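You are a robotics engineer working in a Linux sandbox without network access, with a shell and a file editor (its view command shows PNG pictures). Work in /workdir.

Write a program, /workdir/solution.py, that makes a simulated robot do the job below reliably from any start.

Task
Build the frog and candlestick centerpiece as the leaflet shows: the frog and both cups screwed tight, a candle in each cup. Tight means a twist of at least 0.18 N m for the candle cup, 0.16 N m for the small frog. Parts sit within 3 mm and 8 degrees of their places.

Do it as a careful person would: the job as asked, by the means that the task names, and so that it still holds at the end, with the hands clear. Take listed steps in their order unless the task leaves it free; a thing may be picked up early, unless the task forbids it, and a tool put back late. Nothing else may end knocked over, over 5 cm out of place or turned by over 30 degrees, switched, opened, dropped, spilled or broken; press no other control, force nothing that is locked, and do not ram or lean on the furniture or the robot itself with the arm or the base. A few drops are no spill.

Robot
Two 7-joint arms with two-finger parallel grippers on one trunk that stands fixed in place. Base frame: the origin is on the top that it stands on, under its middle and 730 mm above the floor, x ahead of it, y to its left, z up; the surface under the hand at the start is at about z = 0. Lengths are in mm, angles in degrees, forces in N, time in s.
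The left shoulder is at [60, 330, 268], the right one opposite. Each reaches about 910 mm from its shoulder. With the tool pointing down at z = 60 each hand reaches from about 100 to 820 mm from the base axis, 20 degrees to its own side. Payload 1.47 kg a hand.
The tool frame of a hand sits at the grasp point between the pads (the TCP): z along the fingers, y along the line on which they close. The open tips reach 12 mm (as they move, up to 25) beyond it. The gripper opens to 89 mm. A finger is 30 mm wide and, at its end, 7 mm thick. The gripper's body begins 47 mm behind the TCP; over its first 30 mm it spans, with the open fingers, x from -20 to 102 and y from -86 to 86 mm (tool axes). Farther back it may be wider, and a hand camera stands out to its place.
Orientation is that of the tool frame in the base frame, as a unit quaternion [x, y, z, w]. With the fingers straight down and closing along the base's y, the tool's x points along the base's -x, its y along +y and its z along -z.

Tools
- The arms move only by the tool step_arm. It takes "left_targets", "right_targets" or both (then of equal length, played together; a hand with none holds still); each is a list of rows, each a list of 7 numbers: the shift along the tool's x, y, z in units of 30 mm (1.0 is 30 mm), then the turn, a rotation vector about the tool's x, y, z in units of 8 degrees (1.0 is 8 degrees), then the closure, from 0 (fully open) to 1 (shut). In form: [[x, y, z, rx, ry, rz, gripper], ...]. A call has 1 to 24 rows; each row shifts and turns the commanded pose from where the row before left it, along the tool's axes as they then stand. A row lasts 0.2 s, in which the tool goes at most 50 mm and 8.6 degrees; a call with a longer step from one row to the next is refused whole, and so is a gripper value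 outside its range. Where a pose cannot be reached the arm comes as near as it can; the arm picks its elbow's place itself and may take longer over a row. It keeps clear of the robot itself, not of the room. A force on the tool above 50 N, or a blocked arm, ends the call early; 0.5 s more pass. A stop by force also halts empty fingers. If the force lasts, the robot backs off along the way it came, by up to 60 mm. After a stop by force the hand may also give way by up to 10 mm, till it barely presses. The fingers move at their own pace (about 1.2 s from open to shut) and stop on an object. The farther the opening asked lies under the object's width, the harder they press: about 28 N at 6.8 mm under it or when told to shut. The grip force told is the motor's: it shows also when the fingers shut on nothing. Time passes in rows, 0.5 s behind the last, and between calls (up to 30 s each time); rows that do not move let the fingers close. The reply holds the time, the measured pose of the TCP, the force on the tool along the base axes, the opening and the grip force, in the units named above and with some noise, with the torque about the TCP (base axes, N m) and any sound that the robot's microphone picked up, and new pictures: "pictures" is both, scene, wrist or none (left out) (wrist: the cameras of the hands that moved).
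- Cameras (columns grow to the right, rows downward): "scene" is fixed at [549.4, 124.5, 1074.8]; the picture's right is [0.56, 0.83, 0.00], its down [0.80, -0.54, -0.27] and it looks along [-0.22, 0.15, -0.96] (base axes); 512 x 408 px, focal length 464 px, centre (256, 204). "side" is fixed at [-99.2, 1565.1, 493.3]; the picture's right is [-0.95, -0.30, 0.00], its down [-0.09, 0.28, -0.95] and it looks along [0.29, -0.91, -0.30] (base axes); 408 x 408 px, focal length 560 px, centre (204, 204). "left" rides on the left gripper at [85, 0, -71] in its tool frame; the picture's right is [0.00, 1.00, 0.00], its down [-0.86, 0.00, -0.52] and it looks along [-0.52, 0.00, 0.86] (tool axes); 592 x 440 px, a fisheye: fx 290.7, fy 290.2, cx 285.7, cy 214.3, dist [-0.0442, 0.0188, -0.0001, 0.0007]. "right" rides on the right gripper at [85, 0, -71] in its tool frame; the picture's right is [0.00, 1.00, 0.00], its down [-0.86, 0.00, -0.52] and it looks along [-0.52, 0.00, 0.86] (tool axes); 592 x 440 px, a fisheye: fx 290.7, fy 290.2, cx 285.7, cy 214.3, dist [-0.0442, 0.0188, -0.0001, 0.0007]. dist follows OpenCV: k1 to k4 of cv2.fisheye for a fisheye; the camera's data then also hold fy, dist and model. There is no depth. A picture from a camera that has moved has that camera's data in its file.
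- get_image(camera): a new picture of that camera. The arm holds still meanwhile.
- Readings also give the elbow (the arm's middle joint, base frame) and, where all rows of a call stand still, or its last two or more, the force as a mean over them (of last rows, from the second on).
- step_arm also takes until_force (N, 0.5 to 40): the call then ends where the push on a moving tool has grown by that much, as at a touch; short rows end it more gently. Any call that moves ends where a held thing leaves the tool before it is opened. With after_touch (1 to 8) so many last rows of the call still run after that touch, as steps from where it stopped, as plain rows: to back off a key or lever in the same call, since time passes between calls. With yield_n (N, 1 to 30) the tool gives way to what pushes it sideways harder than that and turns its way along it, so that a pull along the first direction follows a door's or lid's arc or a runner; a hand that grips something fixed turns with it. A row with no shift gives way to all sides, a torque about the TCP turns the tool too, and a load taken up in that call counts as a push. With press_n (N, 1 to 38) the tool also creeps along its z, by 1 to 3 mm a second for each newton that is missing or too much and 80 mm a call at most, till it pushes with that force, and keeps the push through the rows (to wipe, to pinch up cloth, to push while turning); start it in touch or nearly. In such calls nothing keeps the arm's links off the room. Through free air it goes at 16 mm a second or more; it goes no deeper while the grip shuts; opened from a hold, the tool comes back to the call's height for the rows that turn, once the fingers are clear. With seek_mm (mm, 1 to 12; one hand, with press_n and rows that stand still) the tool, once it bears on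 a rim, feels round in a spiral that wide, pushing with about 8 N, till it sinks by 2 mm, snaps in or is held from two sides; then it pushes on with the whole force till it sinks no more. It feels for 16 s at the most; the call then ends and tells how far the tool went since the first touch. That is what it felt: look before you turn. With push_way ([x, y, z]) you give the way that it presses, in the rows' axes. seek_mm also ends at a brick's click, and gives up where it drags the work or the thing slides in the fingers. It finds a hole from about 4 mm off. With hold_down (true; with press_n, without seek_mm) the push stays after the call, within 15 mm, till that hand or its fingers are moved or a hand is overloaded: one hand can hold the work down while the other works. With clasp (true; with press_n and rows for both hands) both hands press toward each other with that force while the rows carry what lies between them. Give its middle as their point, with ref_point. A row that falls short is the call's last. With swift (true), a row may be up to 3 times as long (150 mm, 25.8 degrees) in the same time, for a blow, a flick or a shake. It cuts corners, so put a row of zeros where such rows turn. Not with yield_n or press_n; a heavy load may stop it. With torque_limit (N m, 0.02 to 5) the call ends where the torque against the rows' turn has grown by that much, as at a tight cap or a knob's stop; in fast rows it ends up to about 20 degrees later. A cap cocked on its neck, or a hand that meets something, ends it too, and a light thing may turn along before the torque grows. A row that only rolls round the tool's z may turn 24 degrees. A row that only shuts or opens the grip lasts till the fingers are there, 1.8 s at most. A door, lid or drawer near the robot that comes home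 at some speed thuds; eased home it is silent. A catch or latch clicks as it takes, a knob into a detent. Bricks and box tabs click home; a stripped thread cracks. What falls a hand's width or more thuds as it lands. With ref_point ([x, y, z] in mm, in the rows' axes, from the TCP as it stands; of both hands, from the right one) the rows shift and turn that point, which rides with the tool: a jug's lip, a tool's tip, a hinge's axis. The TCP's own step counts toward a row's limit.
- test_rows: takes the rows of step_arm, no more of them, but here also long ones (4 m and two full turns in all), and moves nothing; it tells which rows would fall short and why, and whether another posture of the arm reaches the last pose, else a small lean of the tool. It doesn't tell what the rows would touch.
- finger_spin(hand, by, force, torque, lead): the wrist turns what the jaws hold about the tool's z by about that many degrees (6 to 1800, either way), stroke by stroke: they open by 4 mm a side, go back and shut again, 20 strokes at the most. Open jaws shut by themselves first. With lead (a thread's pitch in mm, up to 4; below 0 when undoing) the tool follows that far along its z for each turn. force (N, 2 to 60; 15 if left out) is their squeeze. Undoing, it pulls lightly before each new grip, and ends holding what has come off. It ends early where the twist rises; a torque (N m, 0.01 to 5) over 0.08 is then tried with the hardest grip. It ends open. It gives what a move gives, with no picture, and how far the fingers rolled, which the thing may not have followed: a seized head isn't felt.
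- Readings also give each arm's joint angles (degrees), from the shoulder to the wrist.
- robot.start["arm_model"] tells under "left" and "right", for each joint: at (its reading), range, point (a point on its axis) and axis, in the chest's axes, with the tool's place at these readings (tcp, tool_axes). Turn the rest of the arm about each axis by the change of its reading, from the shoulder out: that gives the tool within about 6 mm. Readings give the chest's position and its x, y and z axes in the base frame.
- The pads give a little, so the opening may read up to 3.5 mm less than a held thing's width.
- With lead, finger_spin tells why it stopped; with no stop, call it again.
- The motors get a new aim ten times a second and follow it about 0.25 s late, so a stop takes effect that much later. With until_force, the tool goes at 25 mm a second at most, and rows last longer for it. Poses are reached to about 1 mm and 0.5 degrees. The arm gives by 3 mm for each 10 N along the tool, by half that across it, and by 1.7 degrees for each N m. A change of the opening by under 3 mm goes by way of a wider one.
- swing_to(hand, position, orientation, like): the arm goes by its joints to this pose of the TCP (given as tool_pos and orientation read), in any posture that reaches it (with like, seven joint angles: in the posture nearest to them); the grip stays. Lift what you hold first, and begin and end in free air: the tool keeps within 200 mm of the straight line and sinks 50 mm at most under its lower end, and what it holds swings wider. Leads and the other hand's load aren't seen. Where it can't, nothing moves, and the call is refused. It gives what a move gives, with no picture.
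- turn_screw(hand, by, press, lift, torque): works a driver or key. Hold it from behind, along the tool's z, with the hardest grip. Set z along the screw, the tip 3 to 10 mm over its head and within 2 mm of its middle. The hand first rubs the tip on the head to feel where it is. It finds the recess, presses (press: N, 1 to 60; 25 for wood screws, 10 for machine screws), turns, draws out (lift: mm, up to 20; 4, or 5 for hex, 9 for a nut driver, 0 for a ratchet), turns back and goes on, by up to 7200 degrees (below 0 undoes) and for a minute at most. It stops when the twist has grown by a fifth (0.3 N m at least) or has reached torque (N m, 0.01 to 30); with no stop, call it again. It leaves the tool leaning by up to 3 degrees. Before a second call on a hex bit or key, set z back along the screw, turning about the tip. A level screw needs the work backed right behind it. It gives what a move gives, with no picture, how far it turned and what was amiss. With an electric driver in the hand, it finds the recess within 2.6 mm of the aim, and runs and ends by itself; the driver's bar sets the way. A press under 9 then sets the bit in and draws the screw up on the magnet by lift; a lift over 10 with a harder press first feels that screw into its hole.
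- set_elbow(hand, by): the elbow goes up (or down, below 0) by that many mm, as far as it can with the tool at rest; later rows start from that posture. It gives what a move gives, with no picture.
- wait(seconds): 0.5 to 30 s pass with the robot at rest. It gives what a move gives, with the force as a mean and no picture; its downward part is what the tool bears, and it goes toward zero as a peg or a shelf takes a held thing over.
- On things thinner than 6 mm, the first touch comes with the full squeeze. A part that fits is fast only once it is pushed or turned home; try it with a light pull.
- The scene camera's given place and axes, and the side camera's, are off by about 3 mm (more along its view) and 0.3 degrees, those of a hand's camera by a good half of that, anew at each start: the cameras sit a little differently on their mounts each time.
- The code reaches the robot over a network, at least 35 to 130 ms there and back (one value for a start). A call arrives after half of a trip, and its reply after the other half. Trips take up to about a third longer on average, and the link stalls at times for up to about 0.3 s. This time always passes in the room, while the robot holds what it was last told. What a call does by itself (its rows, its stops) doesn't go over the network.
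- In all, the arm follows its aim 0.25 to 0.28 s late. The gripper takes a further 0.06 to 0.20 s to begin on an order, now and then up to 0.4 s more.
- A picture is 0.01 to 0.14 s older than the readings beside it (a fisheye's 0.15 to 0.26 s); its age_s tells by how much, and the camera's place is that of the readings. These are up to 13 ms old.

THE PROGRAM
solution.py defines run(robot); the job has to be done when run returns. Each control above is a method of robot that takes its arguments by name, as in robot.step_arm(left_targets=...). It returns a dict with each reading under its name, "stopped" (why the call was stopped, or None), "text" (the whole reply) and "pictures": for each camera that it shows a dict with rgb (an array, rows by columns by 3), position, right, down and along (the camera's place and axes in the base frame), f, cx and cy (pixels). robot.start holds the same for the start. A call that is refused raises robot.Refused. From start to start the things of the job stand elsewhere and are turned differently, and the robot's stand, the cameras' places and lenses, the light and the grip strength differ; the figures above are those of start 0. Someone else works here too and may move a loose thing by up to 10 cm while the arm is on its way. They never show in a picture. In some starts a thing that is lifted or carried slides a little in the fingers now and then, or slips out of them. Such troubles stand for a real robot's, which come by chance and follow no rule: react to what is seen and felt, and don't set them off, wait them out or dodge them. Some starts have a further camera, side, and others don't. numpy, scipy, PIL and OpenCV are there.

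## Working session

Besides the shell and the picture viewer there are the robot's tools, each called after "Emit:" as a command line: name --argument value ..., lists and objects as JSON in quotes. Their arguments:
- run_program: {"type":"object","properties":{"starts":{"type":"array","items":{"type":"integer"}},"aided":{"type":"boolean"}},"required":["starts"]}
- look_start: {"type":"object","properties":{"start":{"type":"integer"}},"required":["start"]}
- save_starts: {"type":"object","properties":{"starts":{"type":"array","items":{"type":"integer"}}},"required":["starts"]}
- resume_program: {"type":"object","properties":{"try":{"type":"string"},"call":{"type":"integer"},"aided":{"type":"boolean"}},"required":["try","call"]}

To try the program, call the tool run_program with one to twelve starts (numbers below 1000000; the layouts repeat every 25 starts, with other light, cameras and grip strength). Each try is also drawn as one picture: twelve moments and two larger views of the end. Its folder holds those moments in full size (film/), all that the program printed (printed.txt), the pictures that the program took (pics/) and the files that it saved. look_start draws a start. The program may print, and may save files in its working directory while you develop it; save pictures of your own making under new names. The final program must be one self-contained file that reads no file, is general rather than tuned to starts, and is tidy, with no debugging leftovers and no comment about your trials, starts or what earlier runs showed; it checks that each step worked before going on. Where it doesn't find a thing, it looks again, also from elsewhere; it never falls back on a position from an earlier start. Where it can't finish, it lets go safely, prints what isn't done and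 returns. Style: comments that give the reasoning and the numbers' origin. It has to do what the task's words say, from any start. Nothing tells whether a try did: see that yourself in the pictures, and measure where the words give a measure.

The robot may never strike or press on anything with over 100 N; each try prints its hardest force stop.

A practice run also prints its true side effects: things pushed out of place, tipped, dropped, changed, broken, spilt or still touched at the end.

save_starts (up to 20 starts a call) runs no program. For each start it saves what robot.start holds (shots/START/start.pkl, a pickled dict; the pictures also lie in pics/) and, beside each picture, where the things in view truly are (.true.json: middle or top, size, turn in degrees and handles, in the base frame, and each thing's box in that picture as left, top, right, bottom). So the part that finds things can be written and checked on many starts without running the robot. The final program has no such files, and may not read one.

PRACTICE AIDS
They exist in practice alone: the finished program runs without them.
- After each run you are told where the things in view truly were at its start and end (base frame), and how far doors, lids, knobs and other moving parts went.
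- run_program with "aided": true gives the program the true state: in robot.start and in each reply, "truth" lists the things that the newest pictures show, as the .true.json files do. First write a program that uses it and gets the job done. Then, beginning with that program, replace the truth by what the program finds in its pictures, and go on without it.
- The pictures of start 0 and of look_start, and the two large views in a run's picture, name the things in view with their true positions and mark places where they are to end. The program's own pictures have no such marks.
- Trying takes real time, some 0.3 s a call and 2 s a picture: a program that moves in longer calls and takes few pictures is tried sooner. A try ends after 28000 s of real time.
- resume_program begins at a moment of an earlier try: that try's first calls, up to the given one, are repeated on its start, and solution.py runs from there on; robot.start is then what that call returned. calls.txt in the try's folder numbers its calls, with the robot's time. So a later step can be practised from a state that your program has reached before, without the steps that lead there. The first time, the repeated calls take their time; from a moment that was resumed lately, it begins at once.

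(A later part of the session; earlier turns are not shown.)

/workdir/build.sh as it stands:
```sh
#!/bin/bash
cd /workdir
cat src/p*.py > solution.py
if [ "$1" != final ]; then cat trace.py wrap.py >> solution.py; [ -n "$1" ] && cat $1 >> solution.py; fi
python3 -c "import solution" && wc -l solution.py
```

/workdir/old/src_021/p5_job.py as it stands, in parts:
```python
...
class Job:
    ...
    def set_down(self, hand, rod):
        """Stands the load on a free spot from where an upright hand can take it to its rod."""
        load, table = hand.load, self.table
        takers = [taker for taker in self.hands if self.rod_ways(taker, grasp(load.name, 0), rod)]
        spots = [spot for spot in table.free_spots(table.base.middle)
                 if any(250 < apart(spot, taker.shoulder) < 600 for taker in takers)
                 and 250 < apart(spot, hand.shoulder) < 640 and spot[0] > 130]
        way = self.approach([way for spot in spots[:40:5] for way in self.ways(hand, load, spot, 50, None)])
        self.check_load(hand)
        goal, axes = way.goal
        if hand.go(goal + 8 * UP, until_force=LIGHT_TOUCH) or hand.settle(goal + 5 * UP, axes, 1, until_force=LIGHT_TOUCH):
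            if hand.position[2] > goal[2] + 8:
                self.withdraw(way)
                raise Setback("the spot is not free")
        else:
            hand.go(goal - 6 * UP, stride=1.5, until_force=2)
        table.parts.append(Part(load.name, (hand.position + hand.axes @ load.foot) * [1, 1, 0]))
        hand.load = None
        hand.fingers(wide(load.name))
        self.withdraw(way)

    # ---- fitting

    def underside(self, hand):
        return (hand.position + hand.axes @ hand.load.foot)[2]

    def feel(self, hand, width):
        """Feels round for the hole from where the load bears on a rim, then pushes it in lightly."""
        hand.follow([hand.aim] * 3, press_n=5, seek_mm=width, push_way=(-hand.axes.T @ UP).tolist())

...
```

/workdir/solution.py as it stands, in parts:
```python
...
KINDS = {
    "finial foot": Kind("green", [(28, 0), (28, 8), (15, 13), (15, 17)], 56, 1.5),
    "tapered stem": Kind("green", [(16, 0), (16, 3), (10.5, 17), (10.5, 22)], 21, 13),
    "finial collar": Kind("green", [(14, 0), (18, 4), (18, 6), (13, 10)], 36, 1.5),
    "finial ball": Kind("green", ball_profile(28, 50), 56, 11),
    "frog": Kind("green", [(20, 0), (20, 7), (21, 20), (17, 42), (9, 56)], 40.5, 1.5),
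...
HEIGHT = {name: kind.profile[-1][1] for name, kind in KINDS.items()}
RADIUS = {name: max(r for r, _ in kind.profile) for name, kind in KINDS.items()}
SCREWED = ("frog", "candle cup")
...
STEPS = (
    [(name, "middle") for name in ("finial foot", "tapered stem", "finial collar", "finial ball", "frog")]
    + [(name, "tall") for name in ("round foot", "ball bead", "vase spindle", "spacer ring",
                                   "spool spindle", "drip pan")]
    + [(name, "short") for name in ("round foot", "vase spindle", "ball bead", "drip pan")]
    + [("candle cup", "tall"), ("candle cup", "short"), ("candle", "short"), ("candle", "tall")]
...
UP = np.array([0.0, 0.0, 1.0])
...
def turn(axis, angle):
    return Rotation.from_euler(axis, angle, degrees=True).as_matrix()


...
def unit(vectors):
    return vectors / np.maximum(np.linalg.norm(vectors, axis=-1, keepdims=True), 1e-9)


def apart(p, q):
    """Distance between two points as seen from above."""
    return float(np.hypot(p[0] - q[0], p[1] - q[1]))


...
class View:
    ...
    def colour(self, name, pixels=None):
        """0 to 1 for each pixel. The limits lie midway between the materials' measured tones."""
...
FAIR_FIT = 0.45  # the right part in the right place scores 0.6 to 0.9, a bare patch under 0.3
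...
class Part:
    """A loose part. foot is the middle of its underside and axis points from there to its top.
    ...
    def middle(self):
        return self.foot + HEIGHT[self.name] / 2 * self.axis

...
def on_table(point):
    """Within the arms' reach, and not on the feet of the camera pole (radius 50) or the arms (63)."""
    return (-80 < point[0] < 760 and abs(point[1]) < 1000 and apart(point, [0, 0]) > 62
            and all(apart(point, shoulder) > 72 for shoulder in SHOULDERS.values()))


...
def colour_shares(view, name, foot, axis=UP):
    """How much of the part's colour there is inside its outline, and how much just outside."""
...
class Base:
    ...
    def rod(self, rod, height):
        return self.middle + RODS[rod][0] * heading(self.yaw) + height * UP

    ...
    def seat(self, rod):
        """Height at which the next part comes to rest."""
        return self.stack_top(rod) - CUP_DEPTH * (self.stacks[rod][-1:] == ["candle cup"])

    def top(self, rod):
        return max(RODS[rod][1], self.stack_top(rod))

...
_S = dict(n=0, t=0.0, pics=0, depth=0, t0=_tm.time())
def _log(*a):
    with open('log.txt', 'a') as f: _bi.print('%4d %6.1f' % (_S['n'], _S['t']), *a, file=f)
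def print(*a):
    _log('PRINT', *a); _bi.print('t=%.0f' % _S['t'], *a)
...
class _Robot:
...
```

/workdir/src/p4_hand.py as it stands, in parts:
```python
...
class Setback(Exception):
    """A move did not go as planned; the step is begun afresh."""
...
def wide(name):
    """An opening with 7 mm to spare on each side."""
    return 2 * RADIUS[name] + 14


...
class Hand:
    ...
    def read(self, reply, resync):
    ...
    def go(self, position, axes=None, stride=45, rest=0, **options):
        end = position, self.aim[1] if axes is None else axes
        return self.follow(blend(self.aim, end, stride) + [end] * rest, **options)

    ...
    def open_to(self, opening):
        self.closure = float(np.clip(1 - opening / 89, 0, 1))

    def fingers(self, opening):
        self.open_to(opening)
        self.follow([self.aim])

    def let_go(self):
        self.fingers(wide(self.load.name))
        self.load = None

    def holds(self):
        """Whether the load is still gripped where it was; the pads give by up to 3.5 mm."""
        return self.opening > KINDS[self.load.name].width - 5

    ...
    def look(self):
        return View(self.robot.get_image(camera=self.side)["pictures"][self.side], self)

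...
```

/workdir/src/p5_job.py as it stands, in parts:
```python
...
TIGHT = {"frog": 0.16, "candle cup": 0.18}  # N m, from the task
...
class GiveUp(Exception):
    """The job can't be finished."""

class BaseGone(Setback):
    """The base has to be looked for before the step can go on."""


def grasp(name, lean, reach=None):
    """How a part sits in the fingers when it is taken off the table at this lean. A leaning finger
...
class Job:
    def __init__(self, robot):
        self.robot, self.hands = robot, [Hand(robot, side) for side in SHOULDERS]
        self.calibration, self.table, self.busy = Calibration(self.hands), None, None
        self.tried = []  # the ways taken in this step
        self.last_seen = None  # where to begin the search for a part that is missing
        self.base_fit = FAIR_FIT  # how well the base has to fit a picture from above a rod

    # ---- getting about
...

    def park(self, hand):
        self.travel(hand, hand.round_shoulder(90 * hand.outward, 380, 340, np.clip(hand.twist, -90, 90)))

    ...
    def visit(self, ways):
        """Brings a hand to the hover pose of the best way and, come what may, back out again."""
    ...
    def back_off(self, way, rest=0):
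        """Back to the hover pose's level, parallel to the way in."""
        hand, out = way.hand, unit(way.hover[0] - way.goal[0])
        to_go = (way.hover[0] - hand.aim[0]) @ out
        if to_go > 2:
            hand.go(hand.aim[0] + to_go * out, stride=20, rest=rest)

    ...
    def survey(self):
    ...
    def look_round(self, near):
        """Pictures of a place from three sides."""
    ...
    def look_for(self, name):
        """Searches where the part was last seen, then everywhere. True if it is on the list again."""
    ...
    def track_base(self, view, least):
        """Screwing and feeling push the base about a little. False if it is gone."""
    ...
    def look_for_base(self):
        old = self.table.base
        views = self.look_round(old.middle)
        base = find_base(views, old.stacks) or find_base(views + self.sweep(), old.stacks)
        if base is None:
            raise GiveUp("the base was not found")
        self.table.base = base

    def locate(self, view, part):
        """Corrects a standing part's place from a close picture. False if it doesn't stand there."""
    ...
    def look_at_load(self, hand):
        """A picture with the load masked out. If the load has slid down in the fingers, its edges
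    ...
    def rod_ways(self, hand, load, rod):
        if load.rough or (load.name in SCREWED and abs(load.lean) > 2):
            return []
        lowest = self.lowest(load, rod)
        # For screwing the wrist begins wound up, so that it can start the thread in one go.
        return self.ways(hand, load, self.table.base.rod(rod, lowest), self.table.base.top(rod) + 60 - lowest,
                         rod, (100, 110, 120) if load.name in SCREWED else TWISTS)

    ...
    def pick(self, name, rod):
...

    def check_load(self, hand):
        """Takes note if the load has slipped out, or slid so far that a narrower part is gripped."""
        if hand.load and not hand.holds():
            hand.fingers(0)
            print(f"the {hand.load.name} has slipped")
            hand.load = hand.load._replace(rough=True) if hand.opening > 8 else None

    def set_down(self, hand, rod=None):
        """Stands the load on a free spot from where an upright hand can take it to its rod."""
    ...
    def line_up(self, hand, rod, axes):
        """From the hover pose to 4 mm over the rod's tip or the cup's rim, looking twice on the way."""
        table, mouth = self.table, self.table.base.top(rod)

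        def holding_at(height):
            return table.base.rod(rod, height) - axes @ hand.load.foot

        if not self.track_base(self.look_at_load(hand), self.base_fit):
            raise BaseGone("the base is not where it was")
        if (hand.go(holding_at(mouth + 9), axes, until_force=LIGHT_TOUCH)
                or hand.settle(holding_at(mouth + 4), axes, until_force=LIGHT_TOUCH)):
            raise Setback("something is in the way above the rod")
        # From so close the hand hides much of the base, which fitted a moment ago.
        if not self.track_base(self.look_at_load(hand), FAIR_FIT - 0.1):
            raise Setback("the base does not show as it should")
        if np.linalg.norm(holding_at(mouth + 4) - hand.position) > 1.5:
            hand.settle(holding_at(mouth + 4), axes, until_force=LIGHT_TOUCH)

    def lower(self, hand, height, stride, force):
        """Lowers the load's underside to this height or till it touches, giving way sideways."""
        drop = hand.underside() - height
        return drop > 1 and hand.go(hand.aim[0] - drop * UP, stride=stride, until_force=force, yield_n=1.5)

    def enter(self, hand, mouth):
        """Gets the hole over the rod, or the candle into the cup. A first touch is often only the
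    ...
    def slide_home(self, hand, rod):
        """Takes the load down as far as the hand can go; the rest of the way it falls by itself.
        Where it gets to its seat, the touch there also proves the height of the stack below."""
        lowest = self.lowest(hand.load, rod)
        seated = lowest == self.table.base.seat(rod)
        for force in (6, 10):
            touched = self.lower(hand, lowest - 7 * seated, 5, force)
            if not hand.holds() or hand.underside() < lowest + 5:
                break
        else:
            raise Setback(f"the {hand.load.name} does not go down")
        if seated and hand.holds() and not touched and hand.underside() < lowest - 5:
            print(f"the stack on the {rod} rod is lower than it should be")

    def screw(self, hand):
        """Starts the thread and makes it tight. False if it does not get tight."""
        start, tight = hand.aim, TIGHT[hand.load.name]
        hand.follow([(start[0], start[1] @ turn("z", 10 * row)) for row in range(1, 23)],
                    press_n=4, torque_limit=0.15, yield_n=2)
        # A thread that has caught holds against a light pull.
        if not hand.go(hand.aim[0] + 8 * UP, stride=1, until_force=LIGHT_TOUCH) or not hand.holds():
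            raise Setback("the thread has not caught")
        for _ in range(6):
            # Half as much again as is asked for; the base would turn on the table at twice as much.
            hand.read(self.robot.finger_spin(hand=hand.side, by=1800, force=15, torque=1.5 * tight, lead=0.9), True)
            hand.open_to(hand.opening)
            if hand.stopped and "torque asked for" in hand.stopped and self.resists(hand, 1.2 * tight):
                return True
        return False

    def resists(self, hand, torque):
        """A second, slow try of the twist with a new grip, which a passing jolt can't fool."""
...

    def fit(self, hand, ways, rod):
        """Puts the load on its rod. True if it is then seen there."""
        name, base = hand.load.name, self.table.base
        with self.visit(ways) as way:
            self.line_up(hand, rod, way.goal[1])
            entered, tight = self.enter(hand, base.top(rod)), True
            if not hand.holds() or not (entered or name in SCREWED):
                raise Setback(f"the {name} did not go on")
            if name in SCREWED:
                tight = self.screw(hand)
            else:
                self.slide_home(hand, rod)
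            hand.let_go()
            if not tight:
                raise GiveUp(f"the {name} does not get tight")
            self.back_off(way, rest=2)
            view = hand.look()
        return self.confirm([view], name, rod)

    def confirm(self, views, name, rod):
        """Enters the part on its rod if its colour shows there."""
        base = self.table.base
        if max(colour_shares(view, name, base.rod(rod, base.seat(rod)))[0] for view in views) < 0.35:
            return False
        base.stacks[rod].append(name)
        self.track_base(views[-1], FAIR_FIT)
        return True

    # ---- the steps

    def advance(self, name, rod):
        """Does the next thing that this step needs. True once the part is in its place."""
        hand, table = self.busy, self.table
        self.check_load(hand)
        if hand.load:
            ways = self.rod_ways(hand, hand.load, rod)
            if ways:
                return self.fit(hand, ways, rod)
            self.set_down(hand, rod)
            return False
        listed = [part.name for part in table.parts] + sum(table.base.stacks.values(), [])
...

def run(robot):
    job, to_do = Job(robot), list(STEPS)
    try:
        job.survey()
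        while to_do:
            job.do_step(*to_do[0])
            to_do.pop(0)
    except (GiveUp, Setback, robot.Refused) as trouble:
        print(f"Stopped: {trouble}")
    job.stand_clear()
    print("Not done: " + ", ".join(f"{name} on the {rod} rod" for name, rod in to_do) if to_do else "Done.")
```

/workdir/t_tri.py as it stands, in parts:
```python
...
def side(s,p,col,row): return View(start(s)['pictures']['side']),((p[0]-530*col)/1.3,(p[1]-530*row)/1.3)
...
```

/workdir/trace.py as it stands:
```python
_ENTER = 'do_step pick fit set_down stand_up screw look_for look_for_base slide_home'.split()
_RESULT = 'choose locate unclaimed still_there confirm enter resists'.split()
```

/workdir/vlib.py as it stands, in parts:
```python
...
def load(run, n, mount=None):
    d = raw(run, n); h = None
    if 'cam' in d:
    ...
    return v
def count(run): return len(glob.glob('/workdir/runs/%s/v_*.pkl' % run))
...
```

```bash
cd /workdir && grep -h 'until_force=6 yield_n=1.5' runs/021_start*/log.txt | grep stopped | sed -E 's/.*n=([0-9]+) until.*stopped in row ([0-9]+).*/\1 \2/' | awk '{print $1-$2}' | sort -n | uniq -c; python3 - <<'E'
def sub(path, old, new, count=1):
    s=open(path).read(); assert old in s, (path, old); open(path,'w').write(s.replace(old,new,count))
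P='/workdir/src/p5_job.py'; H='/workdir/src/p4_hand.py'
sub(H,'''    """An opening with 7 mm to spare on each side."""
    return 2 * RADIUS[name] + 14''','''    """An opening with 7 mm to spare on each side; the frog's head juts out by 6 mm more."""
    return 2 * (RADIUS[name] + 7 + 6 * (name == "frog"))''')
sub(H,'self.fingers(wide(self.load.name))','self.fingers(max(wide(self.load.name), self.opening))')
sub(P,'''class BaseGone(Setback):
    """The base has to be looked for before the step can go on."""


''','')
sub(P,'''        self.base_fit = FAIR_FIT  # how well the base has to fit a picture from above a rod
''','''        self.base_lost = self.base_searched = False
''')
sub(P,'''        self.table.base = base

    def locate''','''        self.table.base, self.base_lost, self.base_searched = base, False, True

    def locate''')
sub(P,'''        if not self.track_base(self.look_at_load(hand), self.base_fit):
            raise BaseGone("the base is not where it was")
''','''        # A base that has just been found from three sides needs less proof.
        self.base_lost = not self.track_base(self.look_at_load(hand), FAIR_FIT - 0.1 * self.base_searched)
        if self.base_lost:
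            raise Setback("the base is not where it was")
''')
sub(P,'''    def park(self''','''    def holder(self):
        return next((hand for hand in self.hands if hand.load), None)

    def park(self''')
s=open(P).read()
a=s.index('    def fit(self, hand, ways, rod):'); b=s.index('def run(robot):')
s=s[:a]+'''    def fit(self, hand, ways, rod):
        """Puts the load on its rod. True if it then holds there by its thread, or is seen there."""
        name = hand.load.name
        with self.visit(ways) as way:
            self.line_up(hand, rod, way.goal[1])
            entered = self.enter(hand, self.table.base.top(rod))
            if not hand.holds() or not (entered or name in SCREWED):
                raise Setback(f"the {name} did not go on")
            if name in SCREWED:
                self.screw(hand)
            else:
                self.slide_home(hand, rod)
                hand.let_go()
            self.back_off(way, rest=2)
            view = hand.look()
        if name in SCREWED or self.shows([view], name, rod):
            self.table.base.stacks[rod].append(name)
            self.track_base(view, FAIR_FIT)
            return True
        return False

    def shows(self, views, name, rod):
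        """A part in its place fills half of its outline or more with its colour."""
        foot = self.table.base.rod(rod, self.table.base.seat(rod))
        return max(colour_shares(view, name, foot)[0] for view in views) > 0.35

    # ---- the steps

    def advance(self, name, rod):
        """Does the next thing that this step needs. True once the part is in its place."""
        table = self.table
        self.check_load()
        if self.base_lost:
            self.look_for_base()
        if hand := self.holder():
            if ways := self.rod_ways(hand, hand.load, rod):
                return self.fit(hand, ways, rod)
            self.set_down(hand, rod)
            return False
        loose, fitted = [part.name for part in table.parts], sum(table.base.stacks.values(), [])
        if (loose + fitted).count(name) < [step[0] for step in STEPS].count(name):
            over_rod = apart(self.last_seen, table.base.rod(rod, 0)) < 40 and name not in SCREWED and self.tried
            if not self.look_for(name):
                # Last held over the rod and nowhere else to be seen, it may be where it belongs.
                if over_rod and self.shows(self.look_round(table.base.rod(rod, 0)), name, rod):
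                    table.base.stacks[rod].append(name)
                    return True
                if name not in loose:
                    raise GiveUp(f"the {name} was not found")
        self.pick(name, rod)
        return False

    def do_step(self, name, rod):
        self.tried, self.last_seen, self.base_searched = [], self.table.base.middle, False
        misses = 0
        for _ in range(24):
            try:
                if self.advance(name, rod):
                    return
            except Setback as setback:
                print(f"{name}: {setback}")
                hand = self.holder()
                misses = misses + 1 if hand else 0
                if misses == 3:  # the grip itself may be at fault
                    hand.load, misses = hand.load._replace(rough=True), 0
        raise GiveUp(f"the {name} could not be put on the {rod} rod")

    def stand_clear(self):
        """Sets down whatever is still held and takes the hand away from the work."""
        for _ in range(4):
            try:
                self.check_load()
                if hand := self.holder():
                    self.set_down(hand)
                if self.busy:
                    self.park(self.busy)
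                return
            except (Setback, self.robot.Refused) as setback:
                print(f"standing clear: {setback}")


'''+s[b:]
open(P,'w').write(s)
sub(P,'''    def check_load(self, hand):
        """Takes note if the load has slipped out, or slid so far that a narrower part is gripped."""
        if hand.load and not hand.holds():''','''    def check_load(self):
        """Takes note if the load has slipped out, or slid so far that a narrower part is gripped."""
        hand = self.holder()
        if hand and not hand.holds():''')
sub(P,'''        """Starts the thread and makes it tight. False if it does not get tight."""
        start, tight = hand.aim, TIGHT[hand.load.name]''','''        """Starts the thread, makes it tight and lets go."""
        start, name = hand.aim, hand.load.name''')
sub(P,'''        for _ in range(6):
            # Half as much again as is asked for; the base would turn on the table at twice as much.
            hand.read(self.robot.finger_spin(hand=hand.side, by=1800, force=15, torque=1.5 * tight, lead=0.9), True)
            hand.open_to(hand.opening)
            if hand.stopped and "torque asked for" in hand.stopped and self.resists(hand, 1.2 * tight):
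                return True
        return False
''','''        hand.load = None
        for _ in range(6):
            # Half as much again as is asked for; at twice as much the base turns on the table.
            reply = self.robot.finger_spin(hand=hand.side, by=1800, force=15, torque=1.5 * TIGHT[name], lead=0.9)
            hand.read(reply, resync=True)
            hand.open_to(hand.opening)
            if "torque asked for" in (hand.stopped or "") and self.resists(hand, 1.2 * TIGHT[name]):
                if abs(hand.twist) > 120:  # the last joint needs some slack for the way up
                    hand.go(hand.aim[0], hand.aim[1] @ turn("z", 50 * np.sign(hand.twist)))
                return
        raise GiveUp(f"the {name} does not get tight")
''')
sub(P,'touched = self.lower(hand, lowest - 7 * seated, 5, force)','touched = self.lower(hand, lowest - 7 * seated, 4, force)')
E
sed -i 's/ confirm / shows /' trace.py
cat > exp_drop.py <<'E'
def _exp(robot):
    job = Job(robot); job.survey()
    seed = int(abs(robot.start['right_tool_pos'][0] * 10) + abs(robot.start['left_tool_pos'][1] * 10)); rng = np.random.default_rng(seed)
    for name in rng.permutation(list(KINDS))[:6]:
        name = str(name); job.tried = []
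        for _ in range(3):
            try: job.pick(name, 'middle'); break
            except Setback as e: print(name, e)
        hand = job.holder()
        if not hand: continue
        mode = rng.integers(3)
        if mode == 0: hand.fingers(hand.opening + 5)
        elif mode == 1:
            hand.go(hand.aim[0] - 100 * UP); hand.open_to(hand.opening + 5); hand.go(hand.aim[0] + 100 * UP)
        else:
            to = unit((job.table.base.middle - hand.aim[0]) * [1, 1, 0])
            hand.go(hand.aim[0] - 0 * to); hand.open_to(hand.opening + 5); at = hand.position; hand.go(hand.aim[0] + 120 * to, stride=40)
        at = hand.position if mode < 2 else at + 40 * to
        hand.load = None
        _log('DROP', name, 'mode', mode, 'at', at)
        try:
            views = job.look_round(at)
            tr = [t for t in _S['truth'] or [] if t['name'].endswith(name) and all(apart(t['centre'], p.middle()) > 12 for p in job.table.parts if p.name == name)]
            _log('DROPPED', name, [v.number for v in views], tr)
            if tr:
                c = np.array(tr[0]['centre'])
                if apart(c, at) > 130 and c[2] > -5 and on_table(c):
                    views = job.look_round(c); _log('DROPPED2', name, [v.number for v in views], [t for t in _S['truth'] if t['name'] == tr[0]['name']])
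                job.table.parts.append(Part(name, c - [HEIGHT[name] / 2, 0, 0], axis=np.array([1., 0, 0])))
        except Setback as e: print(name, e)
def run(robot):
    try: _exp(_Robot(robot))
    except Exception: _log(_tb.format_exc()); raise
E
./build.sh exp_drop.py; grep -h -B1 -A1 'twist\b' /dev/null; python3 -m pyflakes solution.py 2>/dev/null | head
```

```text
     43 0
      1 1
1543 solution.py
```

Emit:
run_program --starts '[14,15,16,17,18,19,20,21,22,23,24,2]' --aided true

```text
start 14: the program ran to its end; ended at 337 s after 187 calls; force stops 0; side effects: none; picture: runs/023_start14/film.png
truly, at the start (base frame, mm): three-rod base middle [361.0, 68.0, 90.0], turned -80.0 degrees; round foot middle [517.0, 393.0, 9.0], turned -154.0 degrees; ball bead middle [452.0, -133.0, 15.0], turned 67.0 degrees; vase spindle middle [222.0, 347.0, 26.0], turned 104.0 degrees; spacer ring middle [186.0, 275.0, 5.0], turned 64.0 degrees; spool spindle middle [406.0, 266.0, 15.0], turned 172.0 degrees; drip pan middle [180.0, -148.0, 6.0], turned -56.0 degrees; finial foot middle [186.0, -34.0, 9.0], turned 2.0 degrees; tapered stem middle [177.0, 185.0, 11.0], turned 73.0 degrees; finial collar middle [428.0, 342.0, 5.0], turned -47.0 degrees; finial ball middle [541.0, -367.0, 25.0], turned 105.0 degrees; round foot middle [81.0, -207.0, 9.0], turned -22.0 degrees; vase spindle middle [543.0, -208.0, 26.0], turned -132.0 degrees; ball bead middle [329.0, -155.0, 15.0], turned -15.0 degrees; drip pan middle [232.0, -249.0, 6.0], turned 42.0 degrees; short candle middle [372.0, -207.0, 44.0], turned -14.0 degrees
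truly, at the end (base frame, mm): three-rod base middle [361.0, 68.0, 90.0], turned -80.0 degrees; round foot middle [563.0, 379.0, 9.0], turned 130.0 degrees; ball bead middle [357.0, -172.0, 15.0], turned 84.0 degrees; vase spindle middle [222.0, 347.0, 26.0], turned 104.0 degrees; spacer ring middle [281.0, 261.0, 5.0], turned -62.0 degrees; spool spindle middle [467.0, 374.0, 15.0], turned 150.0 degrees; drip pan middle [180.0, -148.0, 6.0], turned -56.0 degrees; finial foot middle [186.0, -34.0, 9.0], turned 2.0 degrees; tapered stem middle [177.0, 185.0, 11.0], turned 73.0 degrees; finial collar middle [440.0, 460.0, 5.0], turned -52.0 degrees; finial ball middle [537.0, -368.0, 25.0], turned 87.0 degrees; round foot middle [81.0, -207.0, 9.0], turned -22.0 degrees; vase spindle middle [543.0, -208.0, 26.0], turned -132.0 degrees; ball bead middle [328.0, -155.0, 15.0], turned -15.0 degrees; drip pan middle [232.0, -249.0, 6.0], turned 42.0 degrees; short candle middle [372.0, -207.0, 44.0], turned -14.0 degrees

start 15: the program ran to its end; ended at 328 s after 188 calls; force stops 0; side effects: none; picture: runs/023_start15/film.png
truly, at the start (base frame, mm): three-rod base middle [334.0, 263.0, 90.0], turned -89.0 degrees; round foot middle [153.0, 447.0, 9.0], turned 103.0 degrees; ball bead middle [424.0, 159.0, 15.0], turned 92.0 degrees; vase spindle middle [453.0, 264.0, 26.0], turned 160.0 degrees; spacer ring middle [281.0, -64.0, 5.0], turned 32.0 degrees; spool spindle middle [399.0, 460.0, 15.0], turned 29.0 degrees; drip pan middle [477.0, -247.0, 6.0], turned -177.0 degrees; finial foot middle [417.0, 10.0, 9.0], turned 9.0 degrees; tapered stem middle [464.0, 351.0, 11.0], turned -116.0 degrees; finial collar middle [181.0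, 258.0, 5.0], turned -42.0 degrees; finial ball middle [185.0, -21.0, 25.0], turned 113.0 degrees; round foot middle [167.0, -176.0, 9.0], turned 136.0 degrees; vase spindle middle [38.0, -116.0, 26.0], turned 100.0 degrees; ball bead middle [220.0, 95.0, 15.0], turned -86.0 degrees; drip pan middle [379.0, -134.0, 6.0], turned -116.0 degrees; short candle middle [285.0, -148.0, 44.0], turned 54.0 degrees
truly, at the end (base frame, mm): three-rod base middle [334.0, 263.0, 90.0], turned -89.0 degrees; round foot middle [153.0, 447.0, 9.0], turned 103.0 degrees; ball bead middle [424.0, 159.0, 15.0], turned 92.0 degrees; vase spindle middle [453.0, 264.0, 26.0], turned 160.0 degrees; spacer ring middle [253.0, -80.0, 5.0], turned -173.0 degrees; spool spindle middle [399.0, 460.0, 15.0], turned 29.0 degrees; drip pan middle [482.0, -242.0, 6.0], turned 177.0 degrees; finial foot middle [417.0, 10.0, 9.0], turned 9.0 degrees; tapered stem middle [464.0, 351.0, 11.0], turned -116.0 degrees; finial collar middle [270.0, 197.0, 5.0], turned -41.0 degrees; finial ball middle [207.0, 24.0, 25.0], turned 80.0 degrees; round foot middle [167.0, -176.0, 9.0], turned 136.0 degrees; vase spindle middle [38.0, -116.0, 26.0], turned 100.0 degrees; ball bead middle [183.0, 107.0, 16.0], turned 37.0 degrees; drip pan middle [379.0, -134.0, 6.0], turned -116.0 degrees; short candle middle [211.0, -118.0, 11.0], turned 105.0 degrees

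start 16: the program ran to its end; ended at 316 s after 182 calls; force stops 0; side effects: none; picture: runs/023_start16/film.png
truly, at the start (base frame, mm): three-rod base middle [358.0, 119.0, 90.0], turned -86.0 degrees; round foot middle [121.0, 517.0, 9.0], turned 14.0 degrees; ball bead middle [518.0, -260.0, 15.0], turned -176.0 degrees; vase spindle middle [432.0, 421.0, 26.0], turned 125.0 degrees; spacer ring middle [207.0, 144.0, 5.0], turned 119.0 degrees; spool spindle middle [252.0, 348.0, 15.0], turned -89.0 degrees; drip pan middle [360.0, -131.0, 6.0], turned 98.0 degrees; finial foot middle [246.0, 68.0, 9.0], turned 110.0 degrees; tapered stem middle [260.0, 267.0, 11.0], turned -5.0 degrees; finial collar middle [226.0, 468.0, 5.0], turned 169.0 degrees; finial ball middle [149.0, -166.0, 25.0], turned -97.0 degrees; round foot middle [114.0, -27.0, 9.0], turned -170.0 degrees; vase spindle middle [523.0, -109.0, 26.0], turned -48.0 degrees; ball bead middle [398.0, 565.0, 15.0], turned 62.0 degrees; drip pan middle [109.0, 104.0, 6.0], turned -122.0 degrees; short candle middle [388.0, -66.0, 44.0], turned -34.0 degrees
truly, at the end (base frame, mm): three-rod base middle [358.0, 119.0, 90.0], turned -86.0 degrees; round foot middle [87.0, 585.0, 9.0], turned 119.0 degrees; ball bead middle [518.0, -260.0, 15.0], turned -176.0 degrees; vase spindle middle [432.0, 421.0, 26.0], turned 125.0 degrees; spacer ring middle [207.0, 144.0, 5.0], turned 119.0 degrees; spool spindle middle [252.0, 348.0, 15.0], turned -89.0 degrees; drip pan middle [360.0, -131.0, 6.0], turned 98.0 degrees; finial foot middle [246.0, 68.0, 9.0], turned 110.0 degrees; tapered stem middle [176.0, 208.0, 11.0], turned 78.0 degrees; finial collar middle [250.0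, 465.0, 5.0], turned 156.0 degrees; finial ball middle [221.0, -54.0, 25.0], turned 21.0 degrees; round foot middle [114.0, -27.0, 9.0], turned -170.0 degrees; vase spindle middle [523.0, -109.0, 26.0], turned -48.0 degrees; ball bead middle [205.0, 751.0, 15.0], turned 21.0 degrees; drip pan middle [109.0, 104.0, 6.0], turned -122.0 degrees; short candle middle [388.0, -66.0, 44.0], turned -34.0 degrees

start 17: the program ran to its end; ended at 327 s after 200 calls; force stops 0; side effects: none; picture: runs/023_start17/film.png
truly, at the start (base frame, mm): three-rod base middle [383.0, -32.0, 90.0], turned 67.0 degrees; round foot middle [119.0, -26.0, 9.0], turned 152.0 degrees; ball bead middle [181.0, -306.0, 15.0], turned -120.0 degrees; vase spindle middle [407.0, 212.0, 26.0], turned -90.0 degrees; spacer ring middle [228.0, -129.0, 5.0], turned -165.0 degrees; spool spindle middle [28.0, 106.0, 15.0], turned 177.0 degrees; drip pan middle [57.0, -146.0, 6.0], turned 152.0 degrees; finial foot middle [149.0, -122.0, 9.0], turned 114.0 degrees; tapered stem middle [234.0, 56.0, 11.0], turned -61.0 degrees; finial collar middle [288.0, 259.0, 5.0], turned 101.0 degrees; finial ball middle [539.0, -346.0, 25.0], turned -17.0 degrees; round foot middle [291.0, -335.0, 9.0], turned -66.0 degrees; vase spindle middle [218.0, -202.0, 26.0], turned 141.0 degrees; ball bead middle [216.0, 271.0, 15.0], turned 58.0 degrees; drip pan middle [460.0, -259.0, 6.0], turned 141.0 degrees; short candle middle [456.0, -390.0, 44.0], turned 139.0 degrees
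truly, at the end (base frame, mm): three-rod base middle [383.0, -32.0, 90.0], turned 67.0 degrees; round foot middle [119.0, -26.0, 9.0], turned 152.0 degrees; ball bead middle [181.0, -311.0, 15.0], turned -119.0 degrees; vase spindle middle [408.0, 211.0, 26.0], turned -89.0 degrees; spacer ring middle [228.0, -129.0, 5.0], turned -165.0 degrees; spool spindle middle [288.0, -103.0, 15.0], turned 154.0 degrees; drip pan middle [57.0, -146.0, 6.0], turned 152.0 degrees; finial foot middle [149.0, -122.0, 9.0], turned 114.0 degrees; tapered stem middle [233.0, 55.0, 11.0], turned -63.0 degrees; finial collar middle [265.0, 9.0, 5.0], turned 150.0 degrees; finial ball middle [688.0, -464.0, 28.0], turned -89.0 degrees; round foot middle [291.0, -335.0, 9.0], turned -66.0 degrees; vase spindle middle [142.0, -226.0, 16.0], turned -26.0 degrees; ball bead middle [373.0, 220.0, 17.0], turned 173.0 degrees; drip pan middle [462.0, -252.0, 6.0], turned 144.0 degrees; short candle middle [456.0, -390.0, 44.0], turned 139.0 degrees

start 18: the program ran to its end; ended at 289 s after 177 calls; force stops 0; side effects: none; picture: runs/023_start18/film.png
truly, at the start (base frame, mm): three-rod base middle [384.0, -380.0, 90.0], turned -71.0 degrees; round foot middle [154.0, -265.0, 9.0], turned 156.0 degrees; ball bead middle [251.0, -574.0, 15.0], turned -64.0 degrees; vase spindle middle [312.0, 37.0, 26.0], turned 43.0 degrees; spacer ring middle [214.0, -119.0, 5.0], turned 113.0 degrees; spool spindle middle [185.0, -35.0, 15.0], turned -7.0 degrees; drip pan middle [94.0, -592.0, 6.0], turned 33.0 degrees; finial foot middle [98.0, -434.0, 9.0], turned -99.0 degrees; tapered stem middle [455.0, -133.0, 11.0], turned 64.0 degrees; finial collar middle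 [115.0, -66.0, 5.0], turned 124.0 degrees; finial ball middle [500.0, -674.0, 25.0], turned -22.0 degrees; round foot middle [352.0, -639.0, 9.0], turned 53.0 degrees; vase spindle middle [389.0, -730.0, 26.0], turned -121.0 degrees; ball bead middle [249.0, -514.0, 15.0], turned 178.0 degrees; drip pan middle [5.0, -645.0, 6.0], turned 17.0 degrees; short candle middle [186.0, -657.0, 44.0], turned 142.0 degrees
truly, at the end (base frame, mm): three-rod base middle [384.0, -380.0, 90.0], turned -71.0 degrees; round foot middle [154.0, -265.0, 9.0], turned 156.0 degrees; ball bead middle [301.0, -505.0, 15.0], turned 10.0 degrees; vase spindle middle [312.0, 37.0, 26.0], turned 43.0 degrees; spacer ring middle [214.0, -119.0, 5.0], turned 113.0 degrees; spool spindle middle [215.0, -55.0, 15.0], turned -22.0 degrees; drip pan middle [94.0, -592.0, 6.0], turned 33.0 degrees; finial foot middle [146.0, -563.0, 9.0], turned -104.0 degrees; tapered stem middle [455.0, -133.0, 11.0], turned 64.0 degrees; finial collar middle [115.0, -66.0, 5.0], turned 124.0 degrees; finial ball middle [441.0, -719.0, 25.0], turned -72.0 degrees; round foot middle [363.0, -638.0, 9.0], turned 61.0 degrees; vase spindle middle [389.0, -730.0, 26.0], turned -121.0 degrees; ball bead middle [249.0, -514.0, 15.0], turned 178.0 degrees; drip pan middle [5.0, -645.0, 6.0], turned 17.0 degrees; short candle middle [186.0, -657.0, 44.0], turned 142.0 degrees

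start 19: the program ran to its end; ended at 302 s after 180 calls; force stops 0; side effects: none; picture: runs/023_start19/film.png
truly, at the start (base frame, mm): three-rod base middle [330.0, -103.0, 90.0], turned -90.0 degrees; round foot middle [102.0, 104.0, 9.0], turned -21.0 degrees; ball bead middle [568.0, -581.0, 15.0], turned -44.0 degrees; vase spindle middle [384.0, 147.0, 26.0], turned 146.0 degrees; spacer ring middle [210.0, 73.0, 5.0], turned 0.0 degrees; spool spindle middle [316.0, 262.0, 15.0], turned -149.0 degrees; drip pan middle [570.0, -453.0, 6.0], turned -4.0 degrees; finial foot middle [175.0, -370.0, 9.0], turned 17.0 degrees; tapered stem middle [163.0, 6.0, 11.0], turned -66.0 degrees; finial collar middle [171.0, -167.0, 5.0], turned -43.0 degrees; finial ball middle [361.0, -423.0, 25.0], turned 16.0 degrees; round foot middle [311.0, -509.0, 9.0], turned -145.0 degrees; vase spindle middle [433.0, -235.0, 26.0], turned 146.0 degrees; ball bead middle [475.0, 179.0, 15.0], turned -177.0 degrees; drip pan middle [379.0, -315.0, 6.0], turned -162.0 degrees; short candle middle [63.0, -464.0, 44.0], turned -36.0 degrees
truly, at the end (base frame, mm): three-rod base middle [330.0, -103.0, 90.0], turned -90.0 degrees; round foot middle [102.0, 104.0, 9.0], turned -21.0 degrees; ball bead middle [568.0, -581.0, 15.0], turned -44.0 degrees; vase spindle middle [587.0, 171.0, 16.0], turned -59.0 degrees; spacer ring middle [210.0, 73.0, 5.0], turned 0.0 degrees; spool spindle middle [316.0, 262.0, 15.0], turned -149.0 degrees; drip pan middle [558.0, -457.0, 6.0], turned 9.0 degrees; finial foot middle [297.0, -412.0, 9.0], turned 2.0 degrees; tapered stem middle [163.0, 6.0, 11.0], turned -66.0 degrees; finial collar middle [171.0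, -167.0, 5.0], turned -43.0 degrees; finial ball middle [360.0, -388.0, 25.0], turned 17.0 degrees; round foot middle [311.0, -509.0, 9.0], turned -145.0 degrees; vase spindle middle [433.0, -235.0, 26.0], turned 146.0 degrees; ball bead middle [433.0, 215.0, 15.0], turned -83.0 degrees; drip pan middle [379.0, -315.0, 6.0], turned -162.0 degrees; short candle middle [63.0, -464.0, 44.0], turned -36.0 degrees

start 20: the program ran to its end; ended at 277 s after 165 calls; force stops 0; side effects: none; picture: runs/023_start20/film.png
truly, at the start (base frame, mm): three-rod base middle [350.0, -125.0, 90.0], turned -87.0 degrees; round foot middle [246.0, -103.0, 9.0], turned -106.0 degrees; ball bead middle [110.0, -583.0, 15.0], turned 16.0 degrees; vase spindle middle [412.0, 92.0, 26.0], turned 152.0 degrees; spacer ring middle [255.0, -207.0, 5.0], turned 156.0 degrees; spool spindle middle [248.0, 161.0, 15.0], turned 32.0 degrees; drip pan middle [238.0, -294.0, 6.0], turned -177.0 degrees; finial foot middle [533.0, -421.0, 9.0], turned -58.0 degrees; tapered stem middle [446.0, 7.0, 11.0], turned -113.0 degrees; finial collar middle [446.0, -130.0, 5.0], turned -164.0 degrees; finial ball middle [161.0, -449.0, 25.0], turned 36.0 degrees; round foot middle [276.0, -365.0, 9.0], turned -167.0 degrees; vase spindle middle [117.0, -119.0, 26.0], turned 109.0 degrees; ball bead middle [274.0, 92.0, 15.0], turned -9.0 degrees; drip pan middle [270.0, -473.0, 6.0], turned -99.0 degrees; short candle middle [511.0, -512.0, 44.0], turned 35.0 degrees
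truly, at the end (base frame, mm): three-rod base middle [350.0, -125.0, 90.0], turned -87.0 degrees; round foot middle [246.0, -103.0, 9.0], turned -106.0 degrees; ball bead middle [110.0, -583.0, 15.0], turned 16.0 degrees; vase spindle middle [412.0, 92.0, 26.0], turned 152.0 degrees; spacer ring middle [180.0, -164.0, 5.0], turned 156.0 degrees; spool spindle middle [248.0, 168.0, 15.0], turned 59.0 degrees; drip pan middle [238.0, -294.0, 6.0], turned -177.0 degrees; finial foot middle [533.0, -416.0, 9.0], turned -58.0 degrees; tapered stem middle [446.0, 7.0, 11.0], turned -113.0 degrees; finial collar middle [446.0, -130.0, 5.0], turned -164.0 degrees; finial ball middle [212.0, -522.0, 28.0], turned 29.0 degrees; round foot middle [293.0, -382.0, 9.0], turned -167.0 degrees; vase spindle middle [117.0, -119.0, 26.0], turned 109.0 degrees; ball bead middle [274.0, 92.0, 15.0], turned -9.0 degrees; drip pan middle [270.0, -473.0, 6.0], turned -99.0 degrees; short candle middle [511.0, -512.0, 44.0], turned 35.0 degrees
t=208 spacer ring the spacer ring is not where it was
t=208 spacer ring no way there
t=208 spacer ring no way there

start 21: the program ran to its end; ended at 330 s after 186 calls; force stops 0; side effects: none; picture: runs/023_start21/film.png
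truly, at the start (base frame, mm): three-rod base middle [350.0, 65.0, 90.0], turned -90.0 degrees; round foot middle [318.0, 434.0, 9.0], turned 167.0 degrees; ball bead middle [153.0, -256.0, 15.0], turned 16.0 degrees; vase spindle middle [491.0, 382.0, 26.0], turned -114.0 degrees; spacer ring middle [207.0, -95.0, 5.0], turned -146.0 degrees; spool spindle middle [250.0, 245.0, 15.0], turned -110.0 degrees; drip pan middle [108.0, 160.0, 6.0], turned -174.0 degrees; finial foot middle [95.0, -160.0, 9.0], turned 177.0 degrees; tapered stem middle [236.0, 178.0, 11.0], turned 39.0 degrees; finial collar middle [163.0, 324.0, 5.0], turned 105.0 degrees; finial ball middle [382.0, -278.0, 25.0], turned 174.0 degrees; round foot middle [471.0, -211.0, 9.0], turned 110.0 degrees; vase spindle middle [259.0, -25.0, 26.0], turned -117.0 degrees; ball bead middle [447.0, 94.0, 15.0], turned 133.0 degrees; drip pan middle [192.0, 103.0, 6.0], turned 28.0 degrees; short candle middle [305.0, -205.0, 44.0], turned -28.0 degrees
truly, at the end (base frame, mm): three-rod base middle [350.0, 65.0, 90.0], turned -90.0 degrees; round foot middle [318.0, 435.0, 9.0], turned 167.0 degrees; ball bead middle [153.0, -256.0, 15.0], turned 16.0 degrees; vase spindle middle [491.0, 382.0, 26.0], turned -114.0 degrees; spacer ring middle [205.0, -97.0, 5.0], turned -162.0 degrees; spool spindle middle [250.0, 245.0, 15.0], turned -110.0 degrees; drip pan middle [108.0, 160.0, 6.0], turned -174.0 degrees; finial foot middle [266.0, -11.0, 9.0], turned 42.0 degrees; tapered stem middle [236.0, 178.0, 11.0], turned 39.0 degrees; finial collar middle [320.0, 322.0, 5.0], turned -169.0 degrees; finial ball middle [382.0, -278.0, 25.0], turned 174.0 degrees; round foot middle [471.0, -211.0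, 9.0], turned 110.0 degrees; vase spindle middle [243.0, -187.0, 26.0], turned -139.0 degrees; ball bead middle [447.0, 94.0, 15.0], turned 133.0 degrees; drip pan middle [196.0, 104.0, 6.0], turned 27.0 degrees; short candle middle [305.0, -205.0, 44.0], turned -28.0 degrees

start 22: the program ran to its end; ended at 304 s after 180 calls; force stops 0; side effects: none; picture: runs/023_start22/film.png
truly, at the start (base frame, mm): three-rod base middle [420.0, -155.0, 90.0], turned -84.0 degrees; round foot middle [129.0, 34.0, 9.0], turned 174.0 degrees; ball bead middle [520.0, -482.0, 15.0], turned 10.0 degrees; vase spindle middle [292.0, 78.0, 26.0], turned 108.0 degrees; spacer ring middle [467.0, 61.0, 5.0], turned -103.0 degrees; spool spindle middle [493.0, 211.0, 15.0], turned 74.0 degrees; drip pan middle [154.0, -559.0, 6.0], turned -116.0 degrees; finial foot middle [216.0, -479.0, 9.0], turned -1.0 degrees; tapered stem middle [208.0, -29.0, 11.0], turned 176.0 degrees; finial collar middle [127.0, -112.0, 5.0], turned -118.0 degrees; finial ball middle [392.0, -422.0, 25.0], turned -135.0 degrees; round foot middle [131.0, -418.0, 9.0], turned 11.0 degrees; vase spindle middle [208.0, -324.0, 26.0], turned -80.0 degrees; ball bead middle [559.0, 131.0, 15.0], turned 19.0 degrees; drip pan middle [294.0, -461.0, 6.0], turned 26.0 degrees; short candle middle [268.0, -281.0, 44.0], turned -162.0 degrees
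truly, at the end (base frame, mm): three-rod base middle [420.0, -155.0, 90.0], turned -84.0 degrees; round foot middle [129.0, 34.0, 9.0], turned 174.0 degrees; ball bead middle [520.0, -482.0, 15.0], turned 10.0 degrees; vase spindle middle [292.0, 78.0, 26.0], turned 108.0 degrees; spacer ring middle [476.0, 38.0, 5.0], turned -80.0 degrees; spool spindle middle [493.0, 211.0, 15.0], turned 74.0 degrees; drip pan middle [154.0, -559.0, 6.0], turned -116.0 degrees; finial foot middle [216.0, -479.0, 9.0], turned -1.0 degrees; tapered stem middle [197.0, -33.0, 11.0], turned 176.0 degrees; finial collar middle [142.0, -114.0, 5.0], turned -122.0 degrees; finial ball middle [392.0, -422.0, 25.0], turned -135.0 degrees; round foot middle [131.0, -418.0, 9.0], turned 11.0 degrees; vase spindle middle [208.0, -324.0, 26.0], turned -80.0 degrees; ball bead middle [502.0, 62.0, 15.0], turned -110.0 degrees; drip pan middle [294.0, -461.0, 6.0], turned 26.0 degrees; short candle middle [216.0, -264.0, 11.0], turned -107.0 degrees

start 23: the program ran to its end; ended at 292 s after 169 calls; force stops 0; side effects: none; picture: runs/023_start23/film.png
truly, at the start (base frame, mm): three-rod base middle [322.0, -141.0, 90.0], turned 88.0 degrees; round foot middle [204.0, -226.0, 9.0], turned -80.0 degrees; ball bead middle [246.0, -354.0, 15.0], turned 52.0 degrees; vase spindle middle [466.0, 168.0, 26.0], turned -3.0 degrees; spacer ring middle [92.0, -34.0, 5.0], turned 170.0 degrees; spool spindle middle [111.0, 211.0, 15.0], turned 10.0 degrees; drip pan middle [353.0, -466.0, 6.0], turned 81.0 degrees; finial foot middle [74.0, -215.0, 9.0], turned -105.0 degrees; tapered stem middle [74.0, 61.0, 11.0], turned 39.0 degrees; finial collar middle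 [152.0, -9.0, 5.0], turned 155.0 degrees; finial ball middle [574.0, -512.0, 25.0], turned 82.0 degrees; round foot middle [149.0, -472.0, 9.0], turned -9.0 degrees; vase spindle middle [419.0, -317.0, 26.0], turned 4.0 degrees; ball bead middle [219.0, -22.0, 15.0], turned 35.0 degrees; drip pan middle [464.0, -230.0, 6.0], turned -22.0 degrees; short candle middle [482.0, -353.0, 44.0], turned -151.0 degrees
truly, at the end (base frame, mm): 
t=252 spool spindle the spool spindle is not where it was
t=252 spool spindle no way there
t=252 spool spindle no way there

start 24: the program ran to its end; ended at 325 s after 171 calls; force stops 0; side effects: none; picture: runs/023_start24/film.png
truly, at the start (base frame, mm): three-rod base middle [309.0, 69.0, 90.0], turned -86.0 degrees; round foot middle [468.0, 328.0, 9.0], turned 165.0 degrees; ball bead middle [386.0, -351.0, 15.0], turned 153.0 degrees; vase spindle middle [87.0, 90.0, 26.0], turned 56.0 degrees; spacer ring middle [409.0, 4.0, 5.0], turned -128.0 degrees; spool spindle middle [365.0, 329.0, 15.0], turned 33.0 degrees; drip pan middle [284.0, -274.0, 6.0], turned 3.0 degrees; finial foot middle [265.0, -170.0, 9.0], turned 29.0 degrees; tapered stem middle [201.0, 241.0, 11.0], turned -2.0 degrees; finial collar middle [134.0, 403.0, 5.0], turned 89.0 degrees; finial ball middle [429.0, -201.0, 25.0], turned -82.0 degrees; round foot middle [355.0, -235.0, 9.0], turned -7.0 degrees; vase spindle middle [361.0, -157.0, 26.0], turned 80.0 degrees; ball bead middle [125.0, 257.0, 15.0], turned 94.0 degrees; drip pan middle [43.0, 228.0, 6.0], turned -152.0 degrees; short candle middle [147.0, -250.0, 44.0], turned -7.0 degrees
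truly, at the end (base frame, mm): three-rod base middle [309.0, 69.0, 90.0], turned -86.0 degrees; round foot middle [468.0, 328.0, 9.0], turned 165.0 degrees; ball bead middle [393.0, -224.0, 17.0], turned 160.0 degrees; vase spindle middle [87.0, 90.0, 26.0], turned 56.0 degrees; spacer ring middle [378.0, 29.0, 5.0], turned -141.0 degrees; spool spindle middle [365.0, 329.0, 15.0], turned 33.0 degrees; drip pan middle [284.0, -274.0, 6.0], turned 3.0 degrees; finial foot middle [265.0, -170.0, 9.0], turned 29.0 degrees; tapered stem middle [201.0, 241.0, 11.0], turned -2.0 degrees; finial collar middle [59.0, 400.0, 5.0], turned 96.0 degrees; finial ball middle [430.0, -200.0, 25.0], turned -83.0 degrees; round foot middle [348.0, -235.0, 9.0], turned -8.0 degrees; vase spindle middle [361.0, -157.0, 26.0], turned 80.0 degrees; ball bead middle [125.0, 257.0, 15.0], turned 94.0 degrees; drip pan middle [43.0, 228.0, 6.0], turned -152.0 degrees; short candle middle [202.0, -84.0, 11.0], turned 32.0 degrees
t=195 candle the candle is not where it was
t=325 finial collar the finial collar is not where it was
t=325 finial collar no way there
t=325 finial collar no way there

start 2: the program ran to its end; ended at 326 s after 188 calls; force stops 0; side effects: none; picture: runs/023_start2/film.png
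truly, at the start (base frame, mm): three-rod base middle [346.0, 8.0, 90.0], turned -94.0 degrees; round foot middle [248.0, 291.0, 9.0], turned 36.0 degrees; ball bead middle [480.0, -278.0, 15.0], turned 70.0 degrees; vase spindle middle [250.0, 35.0, 26.0], turned -129.0 degrees; spacer ring middle [213.0, -279.0, 5.0], turned 22.0 degrees; spool spindle middle [412.0, 253.0, 15.0], turned -87.0 degrees; drip pan middle [524.0, -345.0, 6.0], turned 92.0 degrees; finial foot middle [133.0, -402.0, 9.0], turned 97.0 degrees; tapered stem middle [171.0, 94.0, 11.0], turned 5.0 degrees; finial collar middle [38.0, 128.0, 5.0], turned -15.0 degrees; finial ball middle [392.0, -231.0, 25.0], turned -154.0 degrees; round foot middle [192.0, -177.0, 9.0], turned -120.0 degrees; vase spindle middle [302.0, -268.0, 26.0], turned -35.0 degrees; ball bead middle [470.0, 239.0, 15.0], turned 142.0 degrees; drip pan middle [103.0, 53.0, 6.0], turned 14.0 degrees; short candle middle [215.0, -399.0, 44.0], turned 61.0 degrees
truly, at the end (base frame, mm): three-rod base middle [346.0, 8.0, 90.0], turned -94.0 degrees; round foot middle [248.0, 291.0, 9.0], turned 36.0 degrees; ball bead middle [563.0, -293.0, 17.0], turned -27.0 degrees; vase spindle middle [287.0, 18.0, 22.0], turned -118.0 degrees; spacer ring middle [213.0, -279.0, 5.0], turned 22.0 degrees; spool spindle middle [412.0, 253.0, 15.0], turned -87.0 degrees; drip pan middle [533.0, -384.0, 6.0], turned 97.0 degrees; finial foot middle [133.0, -402.0, 9.0], turned 97.0 degrees; tapered stem middle [171.0, 94.0, 11.0], turned 5.0 degrees; finial collar middle [87.0, 61.0, 16.0], turned -41.0 degrees; finial ball middle [552.0, -559.0, 28.0], turned -179.0 degrees; round foot middle [193.0, -178.0, 9.0], turned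 -122.0 degrees; vase spindle middle [302.0, -268.0, 26.0], turned -35.0 degrees; ball bead middle [470.0, 239.0, 15.0], turned 142.0 degrees; drip pan middle [103.0, 53.0, 6.0], turned 14.0 degrees; short candle middle [215.0, -399.0, 44.0], turned 61.0 degrees
```

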